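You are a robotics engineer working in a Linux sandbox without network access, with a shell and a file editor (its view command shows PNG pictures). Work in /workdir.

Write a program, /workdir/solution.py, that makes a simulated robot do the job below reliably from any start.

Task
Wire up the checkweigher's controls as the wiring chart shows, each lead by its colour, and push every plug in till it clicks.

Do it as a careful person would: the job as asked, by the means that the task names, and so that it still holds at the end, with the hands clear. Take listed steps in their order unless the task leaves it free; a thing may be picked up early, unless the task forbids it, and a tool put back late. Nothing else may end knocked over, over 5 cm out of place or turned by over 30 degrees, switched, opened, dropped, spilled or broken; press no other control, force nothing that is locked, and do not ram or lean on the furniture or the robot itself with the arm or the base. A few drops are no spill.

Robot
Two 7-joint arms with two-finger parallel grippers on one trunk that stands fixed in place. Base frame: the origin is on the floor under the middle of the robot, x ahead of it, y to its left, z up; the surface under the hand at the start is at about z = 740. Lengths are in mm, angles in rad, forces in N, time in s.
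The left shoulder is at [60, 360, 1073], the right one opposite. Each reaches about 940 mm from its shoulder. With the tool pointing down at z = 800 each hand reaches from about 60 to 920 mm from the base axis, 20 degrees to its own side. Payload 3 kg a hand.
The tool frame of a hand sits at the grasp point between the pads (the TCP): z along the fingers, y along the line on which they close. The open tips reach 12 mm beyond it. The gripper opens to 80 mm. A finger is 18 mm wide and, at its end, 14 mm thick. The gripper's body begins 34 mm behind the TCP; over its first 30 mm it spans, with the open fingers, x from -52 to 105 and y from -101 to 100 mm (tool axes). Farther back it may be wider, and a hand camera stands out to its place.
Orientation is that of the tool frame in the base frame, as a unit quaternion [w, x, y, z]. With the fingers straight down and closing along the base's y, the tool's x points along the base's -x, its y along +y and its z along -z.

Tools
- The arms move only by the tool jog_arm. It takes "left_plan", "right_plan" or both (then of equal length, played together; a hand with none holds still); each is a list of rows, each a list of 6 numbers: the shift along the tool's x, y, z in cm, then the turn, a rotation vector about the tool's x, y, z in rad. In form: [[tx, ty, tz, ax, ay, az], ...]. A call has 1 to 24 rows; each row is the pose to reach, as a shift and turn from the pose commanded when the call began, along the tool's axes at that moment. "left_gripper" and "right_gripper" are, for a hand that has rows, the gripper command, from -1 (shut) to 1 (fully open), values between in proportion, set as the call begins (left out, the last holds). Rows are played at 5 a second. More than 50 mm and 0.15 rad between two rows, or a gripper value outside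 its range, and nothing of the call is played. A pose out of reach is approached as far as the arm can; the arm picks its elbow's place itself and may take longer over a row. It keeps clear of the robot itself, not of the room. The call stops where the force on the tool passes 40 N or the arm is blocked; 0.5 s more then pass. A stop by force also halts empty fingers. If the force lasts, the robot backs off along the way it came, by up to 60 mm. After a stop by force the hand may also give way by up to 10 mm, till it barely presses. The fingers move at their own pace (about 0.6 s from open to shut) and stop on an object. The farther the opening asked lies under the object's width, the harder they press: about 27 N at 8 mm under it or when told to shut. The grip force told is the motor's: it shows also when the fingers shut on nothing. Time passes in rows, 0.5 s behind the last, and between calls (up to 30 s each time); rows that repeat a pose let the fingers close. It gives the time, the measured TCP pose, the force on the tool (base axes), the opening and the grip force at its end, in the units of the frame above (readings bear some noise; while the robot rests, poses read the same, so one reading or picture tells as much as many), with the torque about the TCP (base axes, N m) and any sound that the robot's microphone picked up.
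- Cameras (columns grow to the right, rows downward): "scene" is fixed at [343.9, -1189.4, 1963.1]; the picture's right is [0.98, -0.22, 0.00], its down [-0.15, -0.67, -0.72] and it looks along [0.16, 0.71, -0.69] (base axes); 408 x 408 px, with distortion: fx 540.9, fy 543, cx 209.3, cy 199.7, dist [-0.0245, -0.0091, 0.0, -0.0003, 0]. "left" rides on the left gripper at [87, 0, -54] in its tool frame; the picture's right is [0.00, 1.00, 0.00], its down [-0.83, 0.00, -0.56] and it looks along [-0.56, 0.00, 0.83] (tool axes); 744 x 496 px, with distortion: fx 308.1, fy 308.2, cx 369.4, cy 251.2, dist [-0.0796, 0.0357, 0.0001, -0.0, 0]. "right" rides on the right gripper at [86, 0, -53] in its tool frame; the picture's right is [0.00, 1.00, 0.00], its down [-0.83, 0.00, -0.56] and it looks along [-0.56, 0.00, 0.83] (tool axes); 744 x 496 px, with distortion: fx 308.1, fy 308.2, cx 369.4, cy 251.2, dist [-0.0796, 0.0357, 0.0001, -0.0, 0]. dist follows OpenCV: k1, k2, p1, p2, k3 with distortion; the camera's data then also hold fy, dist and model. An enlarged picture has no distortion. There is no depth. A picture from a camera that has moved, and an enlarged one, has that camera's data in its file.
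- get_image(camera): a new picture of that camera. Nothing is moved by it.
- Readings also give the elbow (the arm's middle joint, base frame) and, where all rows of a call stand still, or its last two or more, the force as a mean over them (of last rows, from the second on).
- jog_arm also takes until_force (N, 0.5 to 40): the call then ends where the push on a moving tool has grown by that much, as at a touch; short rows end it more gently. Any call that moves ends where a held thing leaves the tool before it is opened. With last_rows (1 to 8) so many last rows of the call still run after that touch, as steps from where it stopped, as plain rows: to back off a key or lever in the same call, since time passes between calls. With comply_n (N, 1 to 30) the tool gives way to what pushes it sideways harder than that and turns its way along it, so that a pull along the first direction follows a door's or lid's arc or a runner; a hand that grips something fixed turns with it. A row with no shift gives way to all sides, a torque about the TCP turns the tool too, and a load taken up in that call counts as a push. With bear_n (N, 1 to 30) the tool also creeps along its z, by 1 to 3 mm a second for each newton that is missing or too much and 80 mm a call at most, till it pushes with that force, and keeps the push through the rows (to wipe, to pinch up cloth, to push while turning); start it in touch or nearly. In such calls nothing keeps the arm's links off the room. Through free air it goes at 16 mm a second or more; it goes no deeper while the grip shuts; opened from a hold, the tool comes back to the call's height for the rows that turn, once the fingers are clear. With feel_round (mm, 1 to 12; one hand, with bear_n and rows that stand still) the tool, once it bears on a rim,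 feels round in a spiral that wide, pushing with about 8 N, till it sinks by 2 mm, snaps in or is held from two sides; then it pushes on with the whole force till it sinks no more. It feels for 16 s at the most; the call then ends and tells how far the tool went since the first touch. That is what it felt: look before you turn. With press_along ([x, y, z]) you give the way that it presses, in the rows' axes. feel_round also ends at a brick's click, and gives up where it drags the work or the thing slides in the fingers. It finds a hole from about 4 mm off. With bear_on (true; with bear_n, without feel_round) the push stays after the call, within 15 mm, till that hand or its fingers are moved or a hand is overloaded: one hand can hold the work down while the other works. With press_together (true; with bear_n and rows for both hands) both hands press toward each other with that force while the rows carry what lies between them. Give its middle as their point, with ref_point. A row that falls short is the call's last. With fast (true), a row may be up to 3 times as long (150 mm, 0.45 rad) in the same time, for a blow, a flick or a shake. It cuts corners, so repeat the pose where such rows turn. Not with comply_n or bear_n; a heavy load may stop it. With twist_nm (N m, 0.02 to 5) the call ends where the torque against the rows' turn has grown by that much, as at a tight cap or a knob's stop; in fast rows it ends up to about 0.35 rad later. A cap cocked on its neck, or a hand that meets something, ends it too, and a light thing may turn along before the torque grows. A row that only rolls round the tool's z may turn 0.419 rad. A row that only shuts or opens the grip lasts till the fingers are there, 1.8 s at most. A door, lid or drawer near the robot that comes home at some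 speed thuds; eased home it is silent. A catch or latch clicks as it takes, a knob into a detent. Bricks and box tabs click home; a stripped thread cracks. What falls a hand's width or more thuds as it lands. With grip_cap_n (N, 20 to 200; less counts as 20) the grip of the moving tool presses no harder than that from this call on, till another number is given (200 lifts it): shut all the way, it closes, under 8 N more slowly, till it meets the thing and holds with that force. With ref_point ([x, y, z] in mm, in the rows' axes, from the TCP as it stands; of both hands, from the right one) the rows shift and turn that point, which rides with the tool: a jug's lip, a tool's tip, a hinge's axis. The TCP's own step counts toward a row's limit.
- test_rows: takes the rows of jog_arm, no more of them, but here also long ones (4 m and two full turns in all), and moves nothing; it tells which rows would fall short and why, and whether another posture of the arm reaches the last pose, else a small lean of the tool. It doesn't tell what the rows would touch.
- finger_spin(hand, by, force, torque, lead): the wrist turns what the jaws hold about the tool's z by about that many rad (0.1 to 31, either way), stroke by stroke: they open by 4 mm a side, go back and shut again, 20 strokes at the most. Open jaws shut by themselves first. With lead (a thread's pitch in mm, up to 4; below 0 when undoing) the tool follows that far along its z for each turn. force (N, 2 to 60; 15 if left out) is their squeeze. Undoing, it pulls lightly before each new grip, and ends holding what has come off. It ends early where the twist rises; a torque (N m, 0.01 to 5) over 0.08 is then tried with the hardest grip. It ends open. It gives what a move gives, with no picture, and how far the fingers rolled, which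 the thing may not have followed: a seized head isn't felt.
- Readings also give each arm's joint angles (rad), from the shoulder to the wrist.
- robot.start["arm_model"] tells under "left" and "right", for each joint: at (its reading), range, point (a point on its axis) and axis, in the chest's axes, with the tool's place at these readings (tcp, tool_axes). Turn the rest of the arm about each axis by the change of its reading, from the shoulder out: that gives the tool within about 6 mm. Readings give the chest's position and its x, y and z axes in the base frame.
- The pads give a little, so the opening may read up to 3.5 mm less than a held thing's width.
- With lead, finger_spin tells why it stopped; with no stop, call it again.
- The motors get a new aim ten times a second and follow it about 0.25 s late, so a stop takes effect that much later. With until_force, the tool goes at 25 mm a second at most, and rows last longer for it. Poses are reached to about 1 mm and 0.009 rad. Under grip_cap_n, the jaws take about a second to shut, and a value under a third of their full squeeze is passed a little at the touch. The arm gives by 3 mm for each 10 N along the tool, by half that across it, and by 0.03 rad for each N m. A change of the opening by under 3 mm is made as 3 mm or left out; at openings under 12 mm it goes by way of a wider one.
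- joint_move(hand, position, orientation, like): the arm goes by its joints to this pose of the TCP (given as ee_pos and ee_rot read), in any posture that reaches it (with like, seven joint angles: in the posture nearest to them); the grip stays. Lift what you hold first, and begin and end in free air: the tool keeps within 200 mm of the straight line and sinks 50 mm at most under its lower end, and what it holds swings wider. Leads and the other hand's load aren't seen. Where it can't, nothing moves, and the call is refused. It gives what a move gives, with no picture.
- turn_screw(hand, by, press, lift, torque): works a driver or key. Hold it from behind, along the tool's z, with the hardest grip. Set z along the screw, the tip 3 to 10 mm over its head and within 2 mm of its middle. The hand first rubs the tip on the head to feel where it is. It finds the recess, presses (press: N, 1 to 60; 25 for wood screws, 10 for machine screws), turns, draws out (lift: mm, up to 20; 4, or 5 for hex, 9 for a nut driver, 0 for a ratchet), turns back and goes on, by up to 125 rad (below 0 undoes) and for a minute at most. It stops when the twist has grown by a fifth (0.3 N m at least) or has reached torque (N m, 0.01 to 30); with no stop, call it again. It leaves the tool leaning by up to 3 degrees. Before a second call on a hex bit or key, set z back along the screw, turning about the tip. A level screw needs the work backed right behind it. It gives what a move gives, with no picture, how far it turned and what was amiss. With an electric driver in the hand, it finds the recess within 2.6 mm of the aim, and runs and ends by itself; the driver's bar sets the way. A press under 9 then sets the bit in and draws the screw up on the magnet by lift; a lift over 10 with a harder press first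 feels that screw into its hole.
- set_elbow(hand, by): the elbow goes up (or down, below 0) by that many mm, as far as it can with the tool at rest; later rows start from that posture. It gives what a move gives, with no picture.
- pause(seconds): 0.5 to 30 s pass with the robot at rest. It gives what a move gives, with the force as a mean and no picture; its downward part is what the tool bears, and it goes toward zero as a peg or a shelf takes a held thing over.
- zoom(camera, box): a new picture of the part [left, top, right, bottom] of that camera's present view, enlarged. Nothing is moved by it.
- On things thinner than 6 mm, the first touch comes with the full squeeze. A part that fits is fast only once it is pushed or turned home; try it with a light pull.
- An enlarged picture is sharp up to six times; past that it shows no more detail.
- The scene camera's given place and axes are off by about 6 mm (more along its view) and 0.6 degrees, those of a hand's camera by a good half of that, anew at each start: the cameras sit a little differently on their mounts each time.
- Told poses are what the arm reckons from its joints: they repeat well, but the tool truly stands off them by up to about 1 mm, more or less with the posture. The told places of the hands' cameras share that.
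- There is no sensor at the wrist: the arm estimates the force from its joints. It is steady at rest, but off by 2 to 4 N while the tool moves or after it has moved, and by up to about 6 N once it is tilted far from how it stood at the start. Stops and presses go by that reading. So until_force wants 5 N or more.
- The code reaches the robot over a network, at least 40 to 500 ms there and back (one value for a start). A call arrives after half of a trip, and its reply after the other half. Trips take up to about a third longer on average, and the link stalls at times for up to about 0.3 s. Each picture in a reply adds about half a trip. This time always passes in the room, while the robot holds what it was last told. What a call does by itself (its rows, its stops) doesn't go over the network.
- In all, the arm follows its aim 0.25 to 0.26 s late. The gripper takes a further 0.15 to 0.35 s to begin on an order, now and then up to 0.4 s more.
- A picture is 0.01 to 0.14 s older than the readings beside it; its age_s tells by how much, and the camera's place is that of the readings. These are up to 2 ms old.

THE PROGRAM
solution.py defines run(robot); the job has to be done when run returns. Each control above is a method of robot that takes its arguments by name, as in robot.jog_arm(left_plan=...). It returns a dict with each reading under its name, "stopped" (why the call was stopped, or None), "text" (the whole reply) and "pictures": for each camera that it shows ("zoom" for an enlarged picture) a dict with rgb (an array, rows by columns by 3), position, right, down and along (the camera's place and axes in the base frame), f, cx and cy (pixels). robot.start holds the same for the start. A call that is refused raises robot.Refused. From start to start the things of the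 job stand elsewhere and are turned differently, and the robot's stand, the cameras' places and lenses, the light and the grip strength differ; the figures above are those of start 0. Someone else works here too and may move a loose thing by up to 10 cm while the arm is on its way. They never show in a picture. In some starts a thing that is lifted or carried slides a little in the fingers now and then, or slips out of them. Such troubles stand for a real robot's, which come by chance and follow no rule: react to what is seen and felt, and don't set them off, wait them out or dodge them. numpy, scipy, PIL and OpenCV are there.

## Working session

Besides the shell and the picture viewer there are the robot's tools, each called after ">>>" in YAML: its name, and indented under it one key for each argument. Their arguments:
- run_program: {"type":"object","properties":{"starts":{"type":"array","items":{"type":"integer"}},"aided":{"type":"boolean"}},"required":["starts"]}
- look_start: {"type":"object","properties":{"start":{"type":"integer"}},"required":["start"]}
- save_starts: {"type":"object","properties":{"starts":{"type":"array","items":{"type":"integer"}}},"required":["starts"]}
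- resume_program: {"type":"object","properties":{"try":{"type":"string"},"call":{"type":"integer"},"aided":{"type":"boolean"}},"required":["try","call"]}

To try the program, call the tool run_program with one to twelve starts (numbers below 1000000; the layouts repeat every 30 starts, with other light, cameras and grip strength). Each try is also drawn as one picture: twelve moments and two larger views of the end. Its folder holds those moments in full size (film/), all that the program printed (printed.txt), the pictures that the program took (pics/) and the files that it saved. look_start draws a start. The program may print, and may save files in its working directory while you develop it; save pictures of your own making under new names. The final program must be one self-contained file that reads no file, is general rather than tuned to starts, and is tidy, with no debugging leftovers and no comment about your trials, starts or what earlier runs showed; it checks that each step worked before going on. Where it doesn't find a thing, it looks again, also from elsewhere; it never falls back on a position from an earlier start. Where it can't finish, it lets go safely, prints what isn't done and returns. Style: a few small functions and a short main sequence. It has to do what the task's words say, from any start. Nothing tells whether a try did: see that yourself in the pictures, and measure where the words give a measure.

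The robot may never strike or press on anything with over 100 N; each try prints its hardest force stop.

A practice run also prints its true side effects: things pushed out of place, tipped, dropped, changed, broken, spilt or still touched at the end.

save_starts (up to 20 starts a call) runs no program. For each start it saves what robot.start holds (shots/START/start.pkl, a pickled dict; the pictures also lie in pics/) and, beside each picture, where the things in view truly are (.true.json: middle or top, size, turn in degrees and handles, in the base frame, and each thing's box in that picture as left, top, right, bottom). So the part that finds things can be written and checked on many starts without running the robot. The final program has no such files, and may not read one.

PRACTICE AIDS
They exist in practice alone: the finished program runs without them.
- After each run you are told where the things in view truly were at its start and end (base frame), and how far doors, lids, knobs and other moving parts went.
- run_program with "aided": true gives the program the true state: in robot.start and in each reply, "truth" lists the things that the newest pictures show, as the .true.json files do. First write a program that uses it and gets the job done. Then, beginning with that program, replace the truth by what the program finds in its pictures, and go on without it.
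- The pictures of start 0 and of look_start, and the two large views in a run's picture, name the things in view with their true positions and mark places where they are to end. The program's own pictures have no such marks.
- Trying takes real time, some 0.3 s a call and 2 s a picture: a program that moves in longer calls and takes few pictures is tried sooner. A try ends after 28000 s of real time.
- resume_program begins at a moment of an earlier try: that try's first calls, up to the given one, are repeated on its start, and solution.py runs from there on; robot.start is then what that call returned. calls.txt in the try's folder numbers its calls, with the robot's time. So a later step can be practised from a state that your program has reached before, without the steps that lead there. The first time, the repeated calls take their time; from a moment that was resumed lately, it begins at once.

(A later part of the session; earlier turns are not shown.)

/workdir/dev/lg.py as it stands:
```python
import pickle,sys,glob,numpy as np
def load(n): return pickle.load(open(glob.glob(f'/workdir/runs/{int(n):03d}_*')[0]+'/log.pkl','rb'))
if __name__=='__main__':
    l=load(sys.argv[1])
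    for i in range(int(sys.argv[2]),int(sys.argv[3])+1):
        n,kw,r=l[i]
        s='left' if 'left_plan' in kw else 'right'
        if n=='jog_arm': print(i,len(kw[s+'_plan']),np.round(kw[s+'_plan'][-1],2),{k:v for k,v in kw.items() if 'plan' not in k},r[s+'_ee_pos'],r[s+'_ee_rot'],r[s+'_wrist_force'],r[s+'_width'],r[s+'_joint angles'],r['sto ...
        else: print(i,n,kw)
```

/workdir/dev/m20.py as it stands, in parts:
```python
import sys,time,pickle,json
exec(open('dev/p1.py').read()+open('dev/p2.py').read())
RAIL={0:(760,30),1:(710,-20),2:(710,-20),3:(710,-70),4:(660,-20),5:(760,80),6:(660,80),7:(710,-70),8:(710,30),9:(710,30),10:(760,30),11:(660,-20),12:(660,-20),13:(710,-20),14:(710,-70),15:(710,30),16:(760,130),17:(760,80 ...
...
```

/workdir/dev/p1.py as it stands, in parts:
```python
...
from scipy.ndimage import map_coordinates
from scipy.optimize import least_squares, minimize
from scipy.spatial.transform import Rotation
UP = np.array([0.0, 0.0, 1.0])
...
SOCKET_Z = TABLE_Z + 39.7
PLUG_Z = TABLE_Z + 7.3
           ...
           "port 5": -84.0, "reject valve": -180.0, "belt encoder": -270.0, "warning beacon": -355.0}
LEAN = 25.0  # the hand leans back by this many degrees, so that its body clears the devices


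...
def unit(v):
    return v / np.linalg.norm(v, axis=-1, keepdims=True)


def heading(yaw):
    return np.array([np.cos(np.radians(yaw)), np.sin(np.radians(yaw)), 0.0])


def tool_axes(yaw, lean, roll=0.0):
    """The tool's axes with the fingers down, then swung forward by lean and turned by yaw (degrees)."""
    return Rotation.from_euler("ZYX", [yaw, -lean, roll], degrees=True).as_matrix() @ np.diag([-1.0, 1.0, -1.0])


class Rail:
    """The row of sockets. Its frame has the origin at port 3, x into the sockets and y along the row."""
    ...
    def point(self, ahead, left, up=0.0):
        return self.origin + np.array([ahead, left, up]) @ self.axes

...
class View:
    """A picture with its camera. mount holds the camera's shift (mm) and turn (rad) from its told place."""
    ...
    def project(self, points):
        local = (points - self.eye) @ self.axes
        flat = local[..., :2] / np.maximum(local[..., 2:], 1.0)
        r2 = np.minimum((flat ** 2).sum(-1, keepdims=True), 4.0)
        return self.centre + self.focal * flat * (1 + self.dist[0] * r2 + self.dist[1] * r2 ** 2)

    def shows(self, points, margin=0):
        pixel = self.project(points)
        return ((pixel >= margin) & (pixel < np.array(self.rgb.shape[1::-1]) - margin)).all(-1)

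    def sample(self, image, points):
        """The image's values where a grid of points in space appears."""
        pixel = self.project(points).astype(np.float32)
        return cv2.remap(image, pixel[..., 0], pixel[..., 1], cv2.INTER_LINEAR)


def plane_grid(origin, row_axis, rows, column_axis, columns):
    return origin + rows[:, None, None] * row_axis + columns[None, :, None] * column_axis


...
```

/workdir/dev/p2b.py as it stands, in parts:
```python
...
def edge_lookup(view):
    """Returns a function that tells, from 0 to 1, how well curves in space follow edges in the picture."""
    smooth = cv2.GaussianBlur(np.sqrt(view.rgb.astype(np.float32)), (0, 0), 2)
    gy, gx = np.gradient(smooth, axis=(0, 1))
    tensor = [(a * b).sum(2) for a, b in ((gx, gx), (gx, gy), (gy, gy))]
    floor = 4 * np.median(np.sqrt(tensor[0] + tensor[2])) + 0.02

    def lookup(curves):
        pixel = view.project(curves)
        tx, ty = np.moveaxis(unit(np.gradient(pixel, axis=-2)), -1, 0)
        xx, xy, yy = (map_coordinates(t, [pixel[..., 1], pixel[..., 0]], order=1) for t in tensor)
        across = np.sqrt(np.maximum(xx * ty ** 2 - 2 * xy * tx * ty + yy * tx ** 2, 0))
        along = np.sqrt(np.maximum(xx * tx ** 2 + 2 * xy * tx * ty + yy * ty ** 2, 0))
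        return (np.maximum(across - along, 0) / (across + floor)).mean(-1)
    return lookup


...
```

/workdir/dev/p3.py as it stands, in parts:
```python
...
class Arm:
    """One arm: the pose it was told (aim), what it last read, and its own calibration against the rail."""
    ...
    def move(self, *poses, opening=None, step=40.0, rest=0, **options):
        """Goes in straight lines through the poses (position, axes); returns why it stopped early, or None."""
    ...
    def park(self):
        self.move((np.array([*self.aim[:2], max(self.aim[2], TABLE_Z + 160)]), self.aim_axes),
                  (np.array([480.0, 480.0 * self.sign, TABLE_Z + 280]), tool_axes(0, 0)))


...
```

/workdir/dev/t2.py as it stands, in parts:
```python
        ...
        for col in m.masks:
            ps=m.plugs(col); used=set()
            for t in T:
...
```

View /workdir/v/a.png

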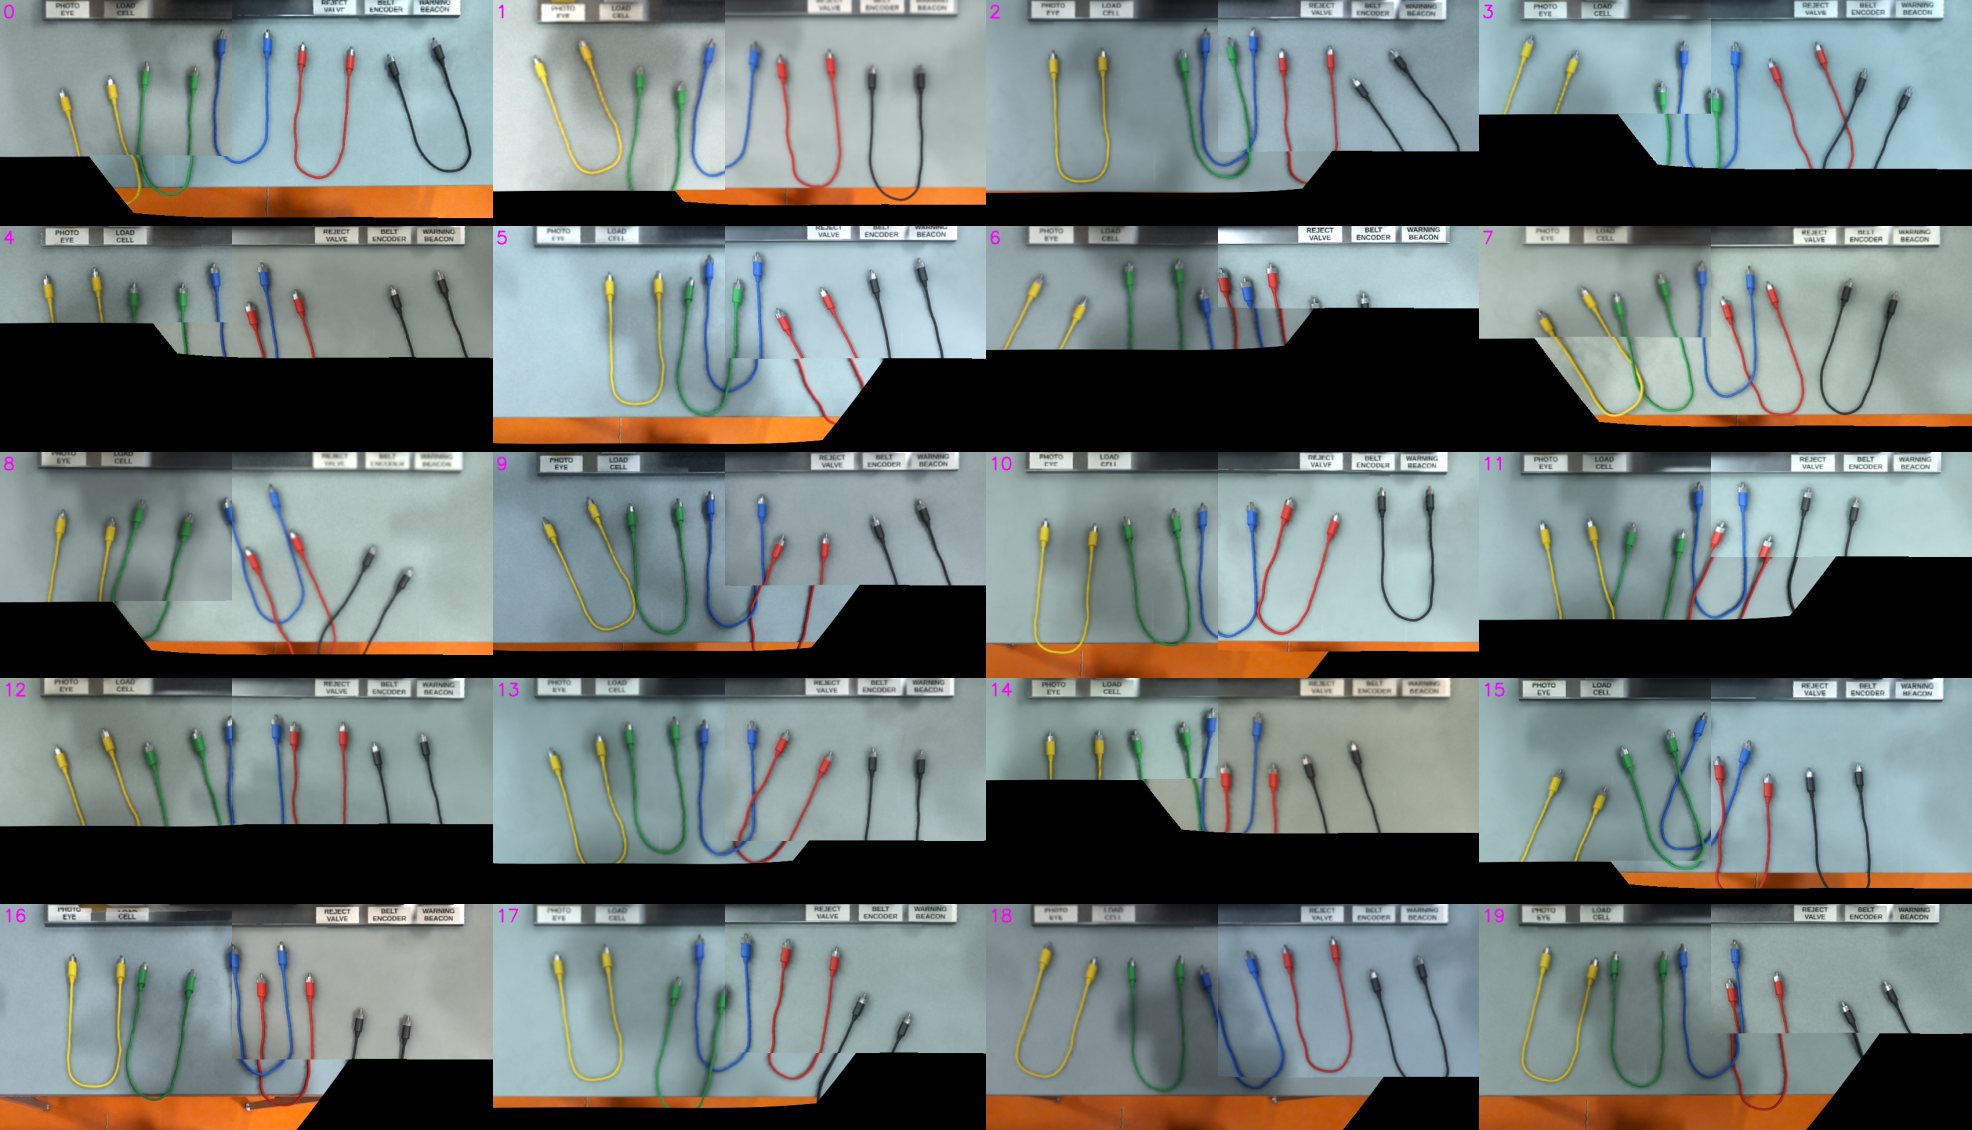

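```bash
cd /workdir && python3 - <<'E'
import glob,cv2,numpy as np
fs=sorted(glob.glob('runs/00[2-7]*/pics/*zoom.png'))
ims=[]
for f in fs:
    im=cv2.imread(f); im=cv2.resize(im,(320,int(320*im.shape[0]/im.shape[1]))); c=np.zeros((260,320,3),np.uint8); c[:im.shape[0]]=im[:260]
    cv2.putText(c,f[5:8]+' '+f.split('/')[-1][:3],(5,20),0,.7,(255,0,255),2); ims.append(c)
while len(ims)%6: ims.append(ims[0]*0)
cv2.imwrite('v/a.png',np.vstack([np.hstack(ims[i:i+6]) for i in range(0,len(ims),6)]))
E
```

```text
(no output)
```

View /workdir/v/a.png

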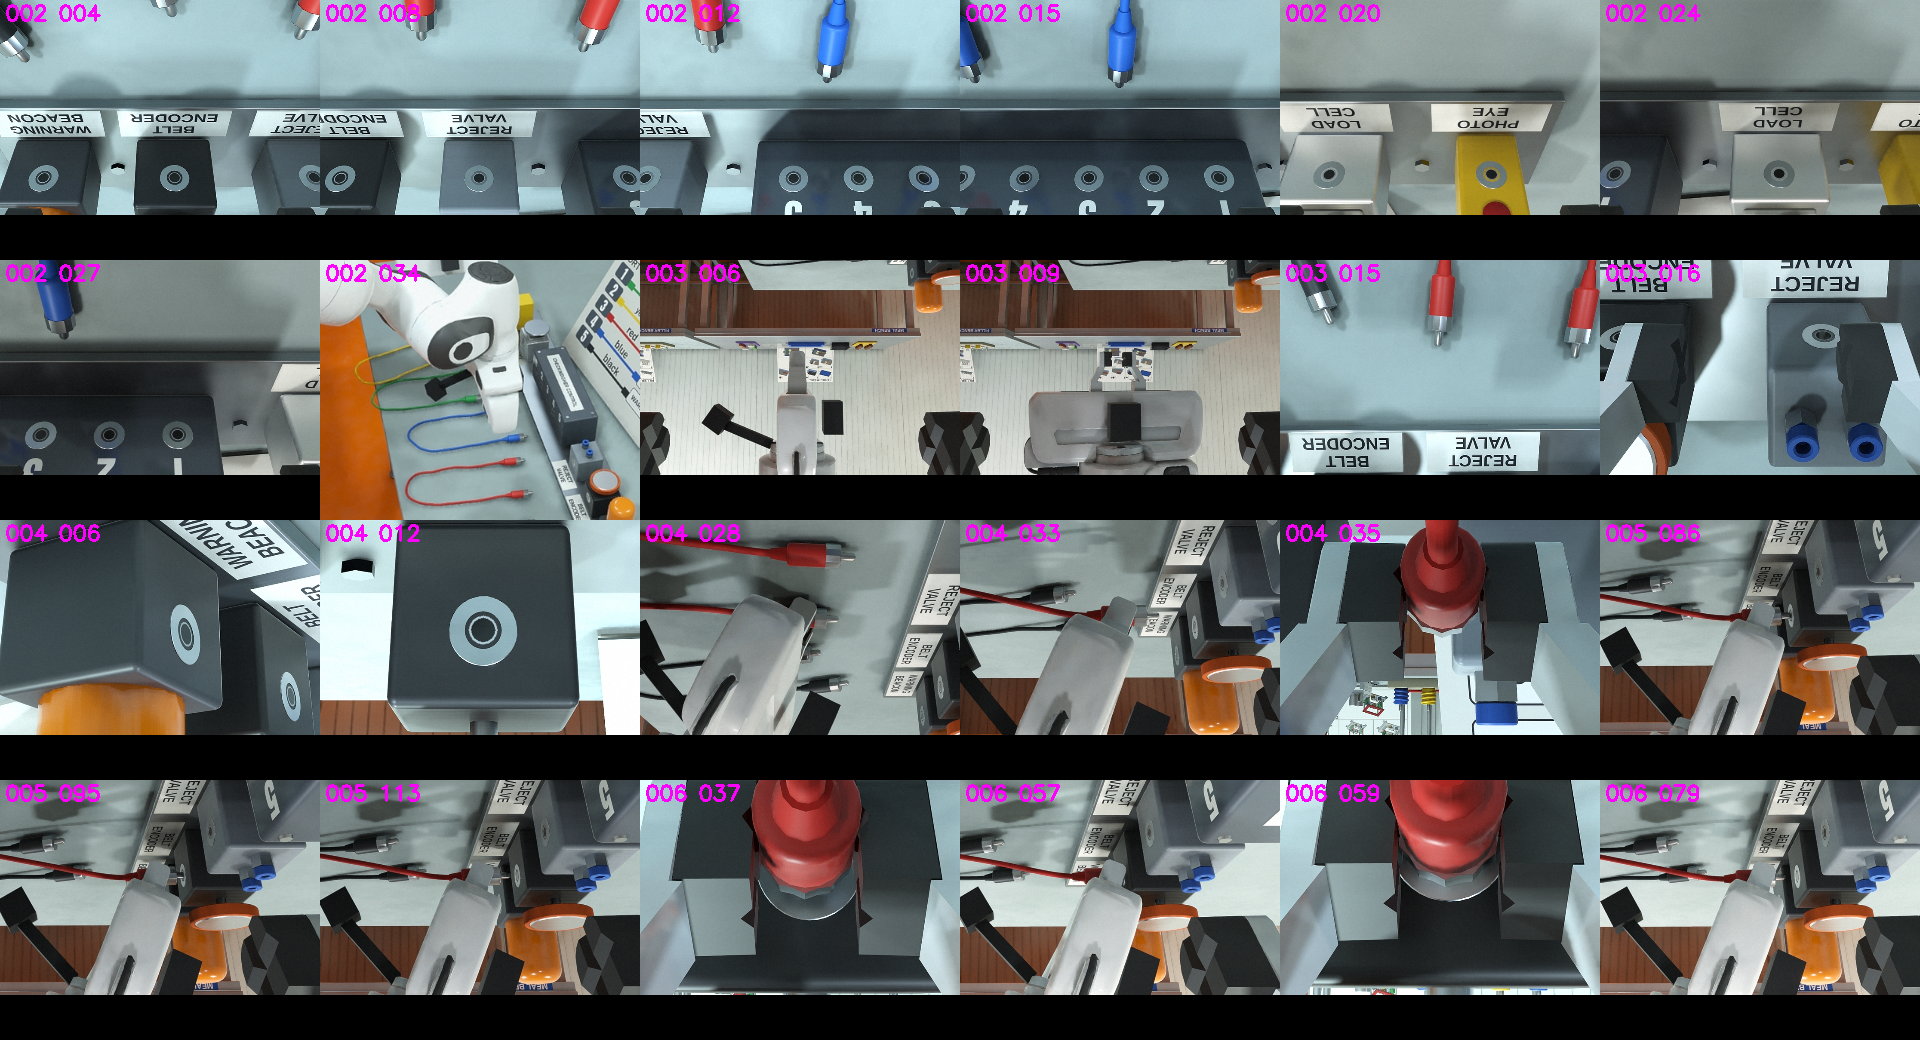

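```bash
cd /workdir && cat > dev/prof.py <<'E'
import json
exec(open('dev/p1.py').read())
d=json.load(open('runs/003_start0/pics/015_zoom.json')); print(d)
d['rgb']=cv2.imread('runs/003_start0/pics/015_zoom.png')[...,::-1].copy()
M=np.array([-.25,-4.08,-8.73,-.001,-.006,.004])
v=View(d,M); print(v.eye)
a=heading(-5); c=np.array([658,-93,747.3])-3.7*a; sight=unit(c-v.eye); b=unit(np.cross(a,sight))
print(np.degrees(np.arcsin(a@sight)))
S=20
g=plane_grid(c,b,np.arange(-12,12,1/S),a,np.arange(-35,35,1/S))
im=v.sample(v.rgb,g).copy()
for s in range(-35,35,5):
    cv2.line(im,((s+35)*S,0),((s+35)*S,30),(255,0,255),1); cv2.putText(im,str(s),((s+35)*S+2,20),0,.5,(255,0,255),1)
for t in range(-12,12):
    cv2.line(im,(0,(t+12)*S),(1400 if t%4==0 else 20,(t+12)*S),(255,0,255),1)
cv2.imwrite('v/a.png',im[...,::-1])
E
python3 dev/prof.py
```

```text
{'position': [657.2, -177.0, 939.2], 'right': [0.0019, 1.0, 0.0011], 'down': [0.9687, -0.0021, 0.2482], 'along': [0.2482, 0.0006, -0.9687], 'f': 757.9, 'cx': 370.5, 'cy': 303.8, 'age_s': 0.035}
[ 651.080443 -177.24667   946.64382 ]
-1.0978468085048112
```

View /workdir/v/a.png

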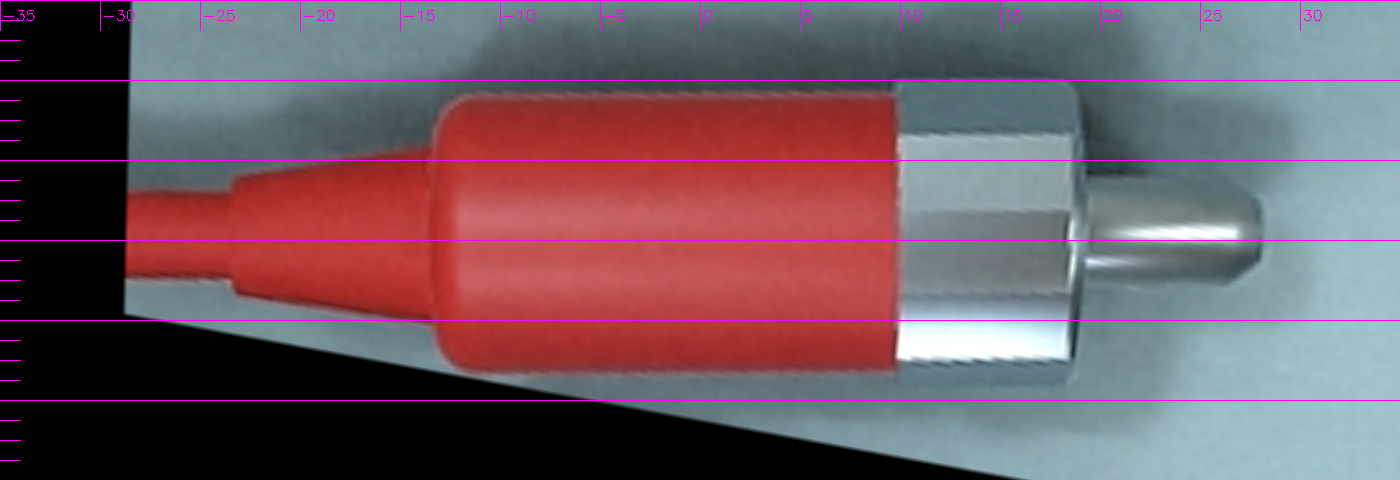

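```bash
cd /workdir && cp solution.py dev/v1.py && cat > dev/probe.py <<'E'

def run(robot):
    arms = {side: Arm(robot, side) for side in ("left", "right")}
    arms["right"].park()
    arm = arms["left"]
    arm.move((np.array([520., 200, 900]), tool_axes(0, 0)))
    first = True
    for x in (440, 480, 520, 700):
        for y in (-120, 0, 150, 300, 450):
            out = []
            for yaw in (-70, -35, 0, 35, 70):
                poses = [(np.array([x, y, 880.]), tool_axes(yaw, 0)), (np.array([x, y, 800.]), tool_axes(yaw, 25)), (np.array([x, y, 756.]), tool_axes(yaw, 25))]
                rows = [np.r_[(p - arm.aim) @ arm.aim_axes / 10, Rotation.from_matrix(arm.aim_axes.T @ a).as_rotvec()].tolist() for p, a in poses]
                r = robot.test_rows(left_plan=rows)
                if first: print(r); first = False
                print(x, y, yaw, r["text"][:330].replace("\n", " | "))
E
cat dev/p1.py dev/p2.py dev/p3.py dev/probe.py > solution.py
```

```text
(no output)
```

>>> run_program:
  starts: [0]
  aided: true

```text
start 0: the program ran to its end; ended at 50 s after 102 calls; force stops 0; side effects: none; picture: runs/009_start0/film.png
truly, at the start (base frame, mm): green lead middle [502.0, 148.0, 743.0]; green plug middle [630.0, 181.0, 747.0], turned -96.0 degrees; green plug middle [622.0, 98.0, 747.0], turned -95.0 degrees; yellow lead middle [476.0, 249.0, 743.0]; yellow plug middle [585.0, 320.0, 747.0], turned -75.0 degrees; yellow plug middle [607.0, 239.0, 747.0], turned -80.0 degrees; red lead middle [530.0, -123.0, 743.0]; red plug middle [658.0, -93.0, 747.0], turned -95.0 degrees; red plug middle [650.0, -177.0, 747.0], turned -95.0 degrees; blue lead middle [558.0, 15.0, 743.0]; blue plug middle [684.0, 51.0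, 747.0], turned -93.0 degrees; blue plug middle [680.0, -33.0, 747.0], turned -93.0 degrees; black lead middle [534.0, -332.0, 743.0]; black plug middle [638.0, -251.0, 747.0], turned -71.0 degrees; black plug middle [666.0, -330.0, 747.0], turned -71.0 degrees
truly, at the end (base frame, mm): green lead middle [502.0, 148.0, 743.0]; green plug middle [630.0, 181.0, 747.0], turned -96.0 degrees; green plug middle [622.0, 98.0, 747.0], turned -95.0 degrees; yellow lead middle [476.0, 249.0, 743.0]; yellow plug middle [585.0, 320.0, 747.0], turned -75.0 degrees; yellow plug middle [607.0, 239.0, 747.0], turned -80.0 degrees; red lead middle [530.0, -123.0, 743.0]; red plug middle [658.0, -93.0, 747.0], turned -95.0 degrees; red plug middle [650.0, -177.0, 747.0], turned -95.0 degrees; blue lead middle [558.0, 15.0, 743.0]; blue plug middle [684.0, 51.0, 747.0], turned -93.0 degrees; blue plug middle [680.0, -33.0, 747.0], turned -93.0 degrees; black lead middle [534.0, -332.0, 743.0]; black plug middle [638.0, -251.0, 747.0], turned -71.0 degrees; black plug middle [666.0, -330.0, 747.0], turned -71.0 degrees
ry row is in reach
480 0 -35 every row is in reach
480 0 0 every row is in reach
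480 0 35 every row is in reach
480 0 70 every row is in reach
480 150 -70 every row is in reach
480 150 -35 every row is in reach
480 150 0 every row is in reach
480 150 35 every row is in reach
480 150 70 every row is in reach
480 300 -70 every row is in reach
480 300 -35 every row is in reach
480 300 0 every row is in reach
480 300 35 every row is in reach
480 300 70 every row is in reach
480 450 -70 every row is in reach
480 450 -35 every row is in reach
480 450 0 every row is in reach
480 450 35 every row is in reach
480 450 70 every row is in reach
520 -120 -70 every row is in reach
520 -120 -35 every row is in reach
520 -120 0 every row is in reach
520 -120 35 every row is in reach
520 -120 70 every row is in reach
520 0 -70 every row is in reach
520 0 -35 every row is in reach
520 0 0 every row is in reach
520 0 35 every row is in reach
520 0 70 every row is in reach
520 150 -70 every row is in reach
520 150 -35 every row is in reach
520 150 0 every row is in reach
520 150 35 every row is in reach
520 150 70 every row is in reach
520 300 -70 every row is in reach
520 300 -35 every row is in reach
520 300 0 every row is in reach
520 300 35 every row is in reach
520 300 70 every row is in reach
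520 450 -70 every row is in reach
520 450 -35 every row is in reach
520 450 0 every row is in reach
520 450 35 every row is in reach
520 450 70 every row is in reach
700 -120 -70 every row is in reach
700 -120 -35 every row is in reach
700 -120 0 every row is in reach
700 -120 35 every row is in reach
700 -120 70 left hand would fall short: row 2, 3 (row 2: the arm is stretched; short by 50.0 mm and 0.279 rad; no clear posture reaches the last pose from here; it does with the tool turned by [-0.471, -0.192, -0.157] rad about the base axes)
700 0 -70 every row is in reach
700 0 -35 every row is in reach
700 0 0 every row is in reach
700 0 35 every row is in reach
700 0 70 every row is in reach
700 150 -70 every row is in reach
700 150 -35 every row is in reach
700 150 0 every row is in reach
700 150 35 every row is in reach
700 150 70 every row is in reach
700 300 -70 every row is in reach
700 300 -35 every row is in reach
700 300 0 every row is in reach
700 300 35 every row is in reach
700 300 70 every row is in reach
700 450 -70 every row is in reach
700 450 -35 every row is in reach
700 450 0 every row is in reach
700 450 35 every row is in reach
700 450 70 every row is in reach
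```

```bash
cd /workdir && grep -v "every row is in reach$" runs/009_start0/printed.txt | cut -c1-400
```

```text
{'stopped': None, 'text': 'every row is in reach', 'every row is in reach': '', 'truth': [{'name': 'green lead', 'centre': [502.0, 148.0, 743.0], 'corners': [[427.0, 121.0, 742.0], [598.0, 100.0, 747.0], [605.0, 184.0, 747.0], [432.0, 175.0, 742.0]], 'top_z': 747.0}, {'name': 'green plug', 'centre': [630.0, 181.0, 747.0], 'size': [15.0, 15.0, 50.0], 'yaw': -96.0, 'tilt': 90, 'foot_top_z': [740.0, 
700 -120 70 left hand would fall short: row 2, 3 (row 2: the arm is stretched; short by 50.0 mm and 0.279 rad; no clear posture reaches the last pose from here; it does with the tool turned by [-0.471, -0.192, -0.157] rad about the base axes)
```

```bash
cd /workdir && cp dev/p2.py dev/p2_v1.py && cat > dev/p2.py <<'E'


# ---------------------------------------------------------------- finding the plugs

class Plug:
    """The middle of a plug's coloured body, the way its pin points, and how well a picture bore that out."""

    def __init__(self, centre, direction, score=0.0):
        self.centre, self.direction, self.score = centre, direction, score
        self.yaw = np.degrees(np.arctan2(direction[1], direction[0]))
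        self.pitch = np.degrees(np.arcsin(direction[2]))
        self.axes = np.array([direction, heading(self.yaw + 90), np.cross(direction, heading(self.yaw + 90))])


def ramp(value, low, high):
    return np.clip((value - low) / (high - low), 0, 1)


def colour_masks(rgb, seen):
    """A soft mask for each lead colour in a picture of the grey table."""
    pale = seen & (rgb.min(2) > 0.65 * rgb.max(2))
    grey = np.median(rgb[pale], axis=0) if pale.any() else 160.0
    hue, saturation, value = cv2.split(cv2.cvtColor((rgb / grey).astype(np.float32), cv2.COLOR_RGB2HSV))
    vivid = ramp(saturation, 0.25, 0.55) * ramp(value, 0.08, 0.2)
    masks = {colour: vivid * ramp(np.abs((hue - middle + 180) % 360 - 180), width + 6, width)
             for colour, (middle, width) in HUES.items()}
    around = cv2.morphologyEx(cv2.blur(value * seen, (5, 5)), cv2.MORPH_CLOSE, np.ones((31, 31)))
    masks["black"] = ramp(value / (around + 0.01), 0.66, 0.45) * (1 - np.clip(2 * sum(masks.values()), 0, 1))
    return {colour: (mask * seen).astype(np.float32) for colour, mask in masks.items()}


class TableMap:
    """The table in front of the rail as one view shows it: a 1 mm grid at the plugs' height, with a mask per colour."""
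    AHEAD, LEFT = np.arange(-420.0, 0.0), np.arange(-700.0, 650.0)

    def __init__(self, view, rail):
        self.view, self.rail = view, rail
        grid = plane_grid(rail.point(0, 0, PLUG_Z - SOCKET_Z), rail.axes[0], self.AHEAD, rail.axes[1], self.LEFT)
        self.seen = view.shows(grid, 2) & (view.project(grid)[..., 1] < FINGER_ROW)
        self.masks = colour_masks(view.sample(view.rgb, grid).astype(np.float32), self.seen)
        self.masks["black"][self.AHEAD > PLATE_EDGE - 6] = 0

    def cells(self, points):
        """The rows and columns of the map in which the camera sees these points."""
        eye = self.view.eye
        local = self.rail.local(eye + (points - eye) * (PLUG_Z - eye[2]) / (points[..., 2:] - eye[2]))
        return np.array([local[..., 0] - self.AHEAD[0], local[..., 1] - self.LEFT[0]])

    def likeness(self, colour, centres, yaw):
        """How well plugs at these centres would cover the colour's mask and leave their surroundings free of it."""
        axis, sight = heading(yaw), unit(centres.mean(0) - self.view.eye)
        across = unit(np.cross(axis, sight))
        end = BODY_HALF + 4.5 * abs(axis @ sight) / np.linalg.norm(np.cross(axis, sight))

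        def cover(along, beside):
            spots = plane_grid(np.zeros(3), axis, np.array(along), across, np.array(beside)).reshape(-1, 3)
            return map_coordinates(self.masks[colour], self.cells(centres[:, None] + spots), order=1).mean(1)

        def free(along, beside):  # one side may lie in shadow or next to a cable
            lesser, greater = np.sort([cover(along, [-beside]), cover(along, [beside])], axis=0)
            return 1 - 0.55 * lesser - 0.15 * greater

        body = cover(np.linspace(1.5 - end, end - 1.5, 7), [-4.8, -3, 3, 4.8])
        tail = cover(-end - np.array([3, 6, 9, 12, 18, 24]), [-1, 1])
        front = cover(end + np.array([3, 6, 14, 20, 26]), [-3, 0, 3])
        return (body ** 2 * (0.4 + 0.6 * tail) * (1 - 0.7 * front)
                * free(np.linspace(-9, 9, 5), 9) * free(-end - np.array([2, 4, 7, 10]), 6.5))

    def candidates(self, colour):
        """What looks like a loose plug of this colour, best first."""
        disc = (np.hypot(*np.mgrid[-5:6, -5:6]) <= 5).astype(np.float32)
        thick = cv2.GaussianBlur(cv2.filter2D(self.masks[colour], -1, disc / disc.sum()), (0, 0), 2)
        peaks = np.argwhere((thick > 0.55) & (thick == cv2.dilate(thick, np.ones((11, 11)))))
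        steps, yaws = np.arange(-9.0, 10, 1.5), np.arange(-180, 180, 8)
        nearby = plane_grid(np.zeros(3), heading(0), steps, heading(90), steps).reshape(-1, 3)
        found, kept = [], []
        for i, j in peaks[np.argsort(-thick[tuple(peaks.T)])][:20]:
            spots = self.rail.point(self.AHEAD[i], self.LEFT[j], PLUG_Z - SOCKET_Z) + nearby
            scores = np.array([self.likeness(colour, spots, yaw) for yaw in yaws])
            a, b = np.unravel_index(scores.argmax(), scores.shape)
            found.append(Plug(spots[b], heading(yaws[a]), scores[a, b]))
        for plug in sorted(found, key=lambda p: -p.score):
            if plug.score > 0.25 and all(np.linalg.norm(plug.centre - other.centre) > 13 for other in kept):
                kept.append(plug)
        return kept

    def clutter(self, plug, colour, hanging, points):
        """How much there is over these points of the table besides the plug; hanging names the leads in sockets."""
        raised = points + 33 * ramp(self.rail.local(points)[..., :1], -190, -60) * UP
        ends = [tuple(self.cells(plug.centre + s * plug.direction)[::-1].round().astype(int).tolist()) for s in (-30, 24)]
        total = 1 - map_coordinates(self.seen.astype(np.float32), self.cells(points), order=1, mode="nearest")
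        for name, mask in self.masks.items():
            if name in (colour, "black"):
                mask = cv2.line(mask.copy(), *ends, 0, 22)
            total += map_coordinates(mask, self.cells(raised if name in hanging else points), order=1)
        return ramp(total, 0.3, 0.8)


def plug_lines(*lines):
    """Lines on a plug's surface, each from one (station, radius, angle from the camera's side) to another."""
    station, radius, angle = np.linspace(*np.moveaxis(np.array(lines, float), 1, 0), 9, axis=1).transpose(2, 0, 1)
    half = np.stack([station, radius * np.sin(np.radians(angle)), radius * np.cos(np.radians(angle))], -1)
    return np.concatenate([half, half * [1, -1, 1]])


FROM_ABOVE = plug_lines([(-9.5, 6.9, 90), (11, 6.9, 90)], [(12, 7.4, 90), (19.5, 7.4, 90)], [(22, 2.7, 90), (27, 2.7, 90)],
                        [(-13, 4.2, 90), (-21, 2.9, 90)], [(11.3, 6.9, 0), (11.3, 6.9, 65)], [(20, 7.2, 0), (20, 7.2, 65)],
                        [(-11.3, 4.8, 90), (-10.3, 6.5, 90)])
FROM_BEHIND = plug_lines([(20, 7.3, 0), (20, 7.3, 45)], [(11.3, 6.9, 0), (11.3, 6.9, 50)], [(-9.6, 6.9, 75), (-9.6, 6.9, 145)],
                         [(-11.3, 4.4, 0), (-11.3, 4.4, 80)], [(-21.2, 2.9, 0), (-21.2, 2.9, 100)])


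def edge_lookup(view, blur):
    """Returns a function that tells, from 0 to 1, how well curves in space follow edges in the picture."""
    gy, gx = np.gradient(cv2.GaussianBlur(np.sqrt(view.rgb.astype(np.float32)), (0, 0), blur), axis=(0, 1))
    tensor = np.dstack([(a * b).sum(2) for a, b in ((gx, gx), (gx, gy), (gy, gy))])
    floor = 4 * np.median(np.sqrt(tensor[..., 0] + tensor[..., 2])) + 0.06 / blur

    def lookup(curves):
        pixel = view.project(curves).astype(np.float32)
        tx, ty = np.moveaxis(unit(np.gradient(pixel, axis=-2)), -1, 0)
        values = cv2.remap(tensor, pixel.reshape(len(pixel), -1, 2), None, cv2.INTER_LINEAR)
        xx, xy, yy = np.moveaxis(values.reshape(*tx.shape, 3), -1, 0)
        across = np.sqrt(np.maximum(xx * ty ** 2 - 2 * xy * tx * ty + yy * tx ** 2, 0))
        along = np.sqrt(np.maximum(xx * tx ** 2 + 2 * xy * tx * ty + yy * ty ** 2, 0))
        return (np.maximum(across - along, 0) / (across + floor)).mean((1, 2))
    return lookup


def fit_plug(view, plug, lines, blur, spans):
    """Moves a plug till its lines lie on the picture's edges, blurred by blur (mm).

    spans tells how far it may be off (mm): ahead, sideways, sideways at its nut alone, up at its rear, up at its nut.
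    """
    on_edges = edge_lookup(view, blur * view.focal[0] / ((plug.centre - view.eye) @ view.axes[:, 2]))

    def placed(shares):
        ahead, left, swing, rear_up, nut_up = (shares * spans).T
        direction = unit(np.c_[np.full(len(shares), 30), swing, nut_up - rear_up] @ plug.axes)
        return plug.centre + np.c_[ahead - 10, left, rear_up] @ plug.axes + 10 * direction, direction

    def score(shares):
        centre, direction = placed(shares)
        side = unit(np.cross(view.eye - centre, direction))
        frames = np.stack([direction, side, np.cross(direction, side)], 1)
        return on_edges(centre[:, None, None] + lines @ frames[:, None]) - 0.05 * (shares ** 2).sum(1)

    random, free = np.random.default_rng(0), np.array(spans) > 0
    shares = random.uniform(-1, 1, (16000, 5)) * free
    for spread in (0.1, 0.07, 0.05, 0.03, 0.02, 0.01):
        scores = np.concatenate([score(part) for part in np.array_split(shares, 8)])
        best = shares[np.argsort(-scores)[:40]]
        shares = np.r_[best, np.repeat(best, 40, 0) + random.normal(0, spread, (1600, 5)) * free]
    centre, direction = placed(best[:1])
    return Plug(centre[0], direction[0], scores.max())
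E
python3 - <<'E'
import re
p='/workdir/dev/p1.py'; s=open(p).read()
s=s.replace('from scipy.optimize import least_squares, minimize','from scipy.optimize import least_squares')
s=s.replace('''LEAN = 25.0  # the hand leans back by this many degrees, so that its body clears the devices
''','''PLATE_EDGE = -33.0  # the rail's foot plate reaches out to here, in mm from the sockets
BODY_HALF, PIN_TIP, PIN_LENGTH = 11.3, 29.1, 9.0  # mm; the first two from the middle of a plug's coloured body
HUES = {"red": (0, 9), "yellow": (45, 12), "green": (130, 35), "blue": (222, 25)}  # middle and half width, degrees
FINGER_ROW = 330  # the fingers fill a hand camera's picture from this row on
LEAN = 25.0  # the hand leans back by this many degrees, so that its body clears the devices
''')
open(p,'w').write(s)
E
cat > dev/t3.py <<'E'
import sys,time; sys.path.insert(0,'dev')
from lg import *
exec(open('dev/p1.py').read()+open('dev/p2.py').read())
def draw(v,p,lines):
    im=v.rgb.copy(); side=unit(np.cross(v.eye-p.centre,p.direction)); F=np.array([p.direction,side,np.cross(p.direction,side)])
    for q in v.project(p.centre+lines.reshape(-1,3)@F): cv2.circle(im,tuple(q.round().astype(int).tolist()),1,(255,0,255),-1)
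    return im
if __name__=='__main__':
  l=load(8)
  M={'left':np.array([1.938,0.391,1.962,0,0.002,0.002]),'right':np.array([-.25,-4.08,-8.73,-.001,-.006,.004])}
  ims=[]
  for i,(n,kw,r) in enumerate(l):
    if n!='zoom' or l[i-1][2][kw['camera']+'_ee_pos'][2]<800: continue
    c=kw['camera']; v=View(r['pictures']['zoom'],M[c]); p=np.array(l[i-1][2][c+'_ee_pos'])
    cen=p+[2,0,-7.8]; t=time.time()
    P=fit_plug(v,Plug(cen,heading(0)),FROM_BEHIND,0.16,[6,1,0,7,7]); m,a,q=P.centre,P.direction,P.score
    print(i,(m-cen).round(2),round(P.pitch,1),(m+29*a-cen-[29,0,0]).round(2),round(q,2),round(time.time()-t,1))
    ims.append(draw(v,P,FROM_BEHIND)[::-1,::-1][130:500,200:560])
  ims+=ims[-1:]
  cv2.imwrite('v/a.png',np.vstack([np.hstack(ims[i:i+5]) for i in (0,5)])[...,::-1])
E
python3 dev/t3.py
```

```text
20 [-0.5   0.41 -0.38] -0.1 [-0.5   0.41 -0.41] 0.54 0.2
36 [-0.75  0.03  0.6 ] 0.8 [-0.75  0.03  1.01] 0.61 0.2
52 [-0.43  0.5   0.06] 0.0 [-0.43  0.5   0.08] 0.59 0.2
68 [-1.34 -0.39 -0.52] 0.7 [-1.35 -0.39 -0.18] 0.59 0.2
95 [-0.94 -0.18 -0.23] -0.1 [-0.94 -0.18 -0.29] 0.61 0.2
111 [-0.23  0.09  0.02] 0.7 [-0.24  0.09  0.37] 0.62 0.2
127 [-1.03  0.12 -0.54] -0.1 [-1.03  0.12 -0.6 ] 0.65 0.2
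143 [-0.03  0.24  0.05] 0.5 [-0.03  0.24  0.33] 0.62 0.2
159 [ 3.65  0.38 -0.42] -0.7 [ 3.64  0.38 -0.75] 0.55 0.2
```

View /workdir/v/a.png

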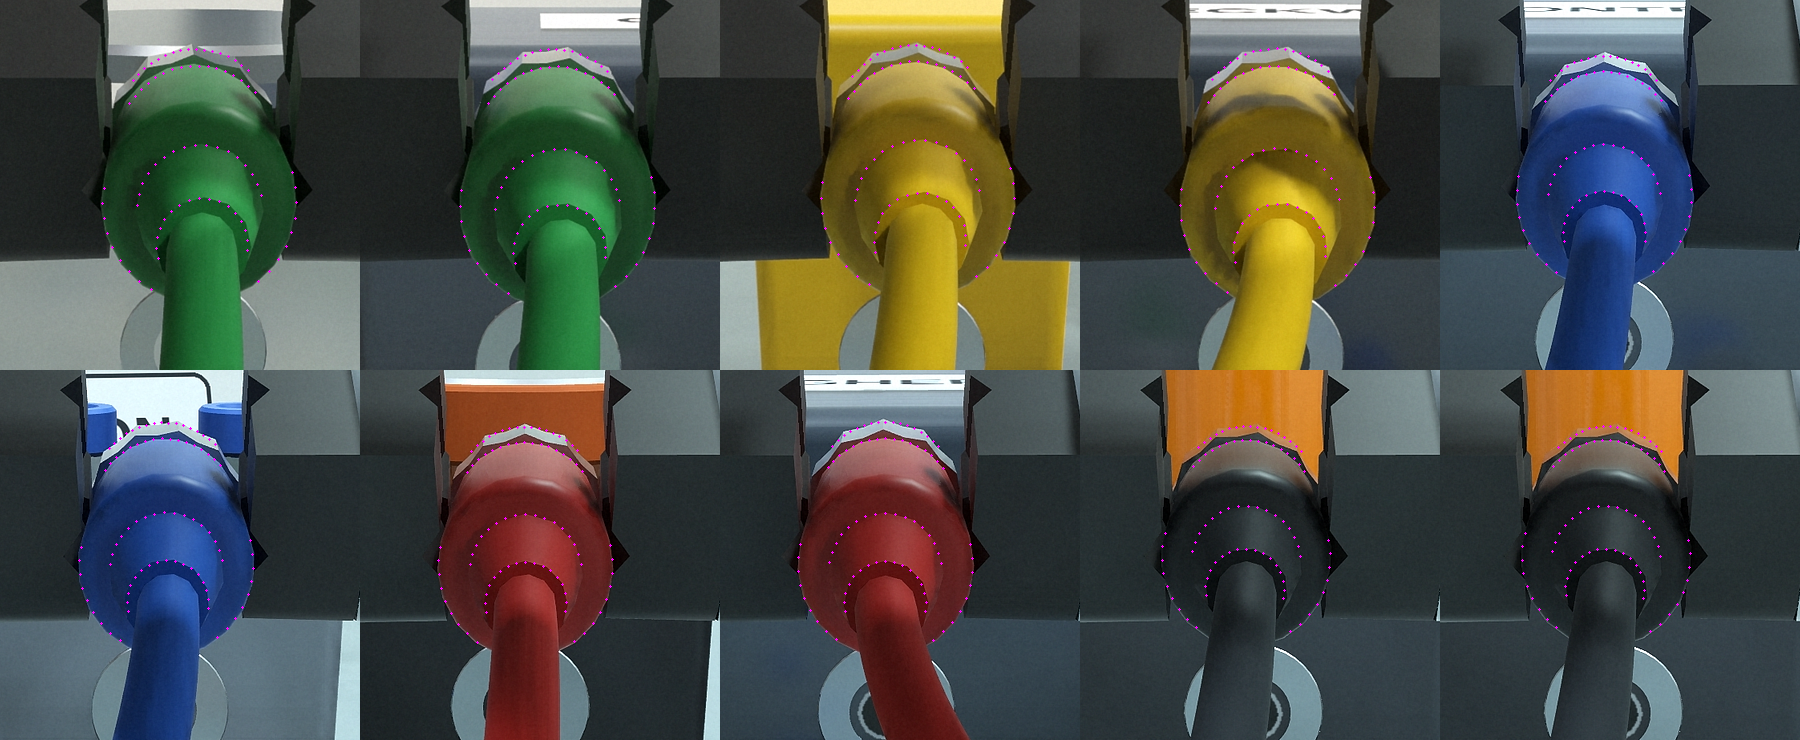

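```bash
cd /workdir && sed -i 's/m.plugs(col)/m.candidates(col)/' dev/t2.py && python3 dev/t2.py | tail -50 && cat > dev/t4.py <<'E'
import json,sys; sys.path.insert(0,'dev')
from t3 import *
d=json.load(open('runs/003_start0/pics/015_zoom.json'))
d['rgb']=cv2.imread('runs/003_start0/pics/015_zoom.png')[...,::-1].copy()
M=np.array([-.25,-4.08,-8.73,-.001,-.006,.004])
v=View(d,M)
for c,y in [([658,-93],-5),([650,-177],-5),([638,-251],19),([690,-150],0),([650,-177],175)]:
    P=fit_plug(v,Plug(np.array([*c,747.3])-3.7*heading(y)+[2,3,0],heading(y+7)),FROM_ABOVE,0.4,[8,8,9,0,0]); print(P.centre+3.7*P.direction,P.yaw,P.score)
l=load(8)
for i in (152,154,168,170):
    v=View(l[i][2]['pictures']['right'],M); m=TableMap(v,Rail(760,30,0))
    for p in m.candidates('black'):
        P=fit_plug(v,p,FROM_ABOVE,0.5,[8,8,9,0,0]); print(i,p.centre,p.yaw,round(p.score,2),(P.centre+3.7*P.direction).round(1),round(P.yaw,1),round(P.score,2))
E
python3 dev/t4.py
```

```text
yaw 5 left black [ 665.5 -252.   747.3] 28.0 14.0 0.54684365
extra 12 left black [ -94.5 -105.   -32.4] 4 0.26
extra 16 right yellow [ -8.5 224.  -32.4] -100 0.28
red 75 [[0.61, 0.9, 0.95, 0.99, 1.0], [0.44, 1.87, 3.84, 6.69, 11.4], [0.0, 1.0, 2.0, 4.0, 5.0]]
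yellow 47 [[0.74, 0.91, 0.96, 0.99, 1.0], [0.45, 1.21, 4.59, 9.0, 11.23], [0.0, 0.6, 2.0, 3.4, 5.0]]
green 74 [[0.33, 0.58, 0.75, 0.86, 0.91], [0.54, 1.93, 4.27, 8.32, 14.14], [0.0, 1.0, 2.0, 4.0, 9.0]]
blue 79 [[0.8, 0.88, 0.95, 0.98, 0.99], [0.61, 1.75, 4.28, 6.33, 9.66], [0.0, 1.0, 2.0, 4.0, 5.0]]
black 48 [[0.55, 0.67, 0.83, 0.93, 0.97], [1.76, 2.51, 4.33, 6.68, 9.3], [0.0, 0.0, 3.0, 5.3, 14.0]]
52.53554129600525
[656.13258632 -93.40212335 747.3       ] -5.697130128974638 0.622063247104319
[ 648.40453017 -176.6690192   747.3       ] -5.396120888303796 0.5352162781497558
[ 636.40368115 -251.69726834  747.3       ] 19.540653030662796 0.436742832036372
[ 694.82869234 -147.35171905  747.3       ] 6.015190668711442 0.03630775632251783
[ 650.50170652 -176.2645551   747.3       ] 178.6963876999348 0.35700018644251297
152 [ 629.  -248.   747.3] 28.0 0.7 [ 636.5 -252.2  747.3] 18.9 0.41
152 [ 657.  -326.5  747.3] 28.0 0.6 [ 662.2 -329.   747.3] 27.2 0.41
154 [ 632.  -253.5  747.3] 20.0 0.78 [ 636.6 -252.4  747.3] 18.6 0.47
154 [ 661.  -332.5  747.3] 12.0 0.7 [ 664.7 -331.   747.3] 18.7 0.49
154 [ 621.  -342.   747.3] -164.0 0.38 [ 619.1 -340.1  747.3] -166.2 0.2
168 [ 701.  -338.5  747.3] 20.0 0.52 [ 702.7 -338.3  747.3] 19.4 0.31
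168 [ 659.  -355.5  747.3] -148.0 0.26 [ 654.4 -354.3  747.3] -157.6 0.27
170 [ 697.5 -345.5  747.3] 20.0 0.6 [ 702.4 -345.5  747.3] 18.1 0.45
170 [ 708.  -335.   747.3] 12.0 0.47 [ 707.1 -337.6  747.3] 5.8 0.28
```

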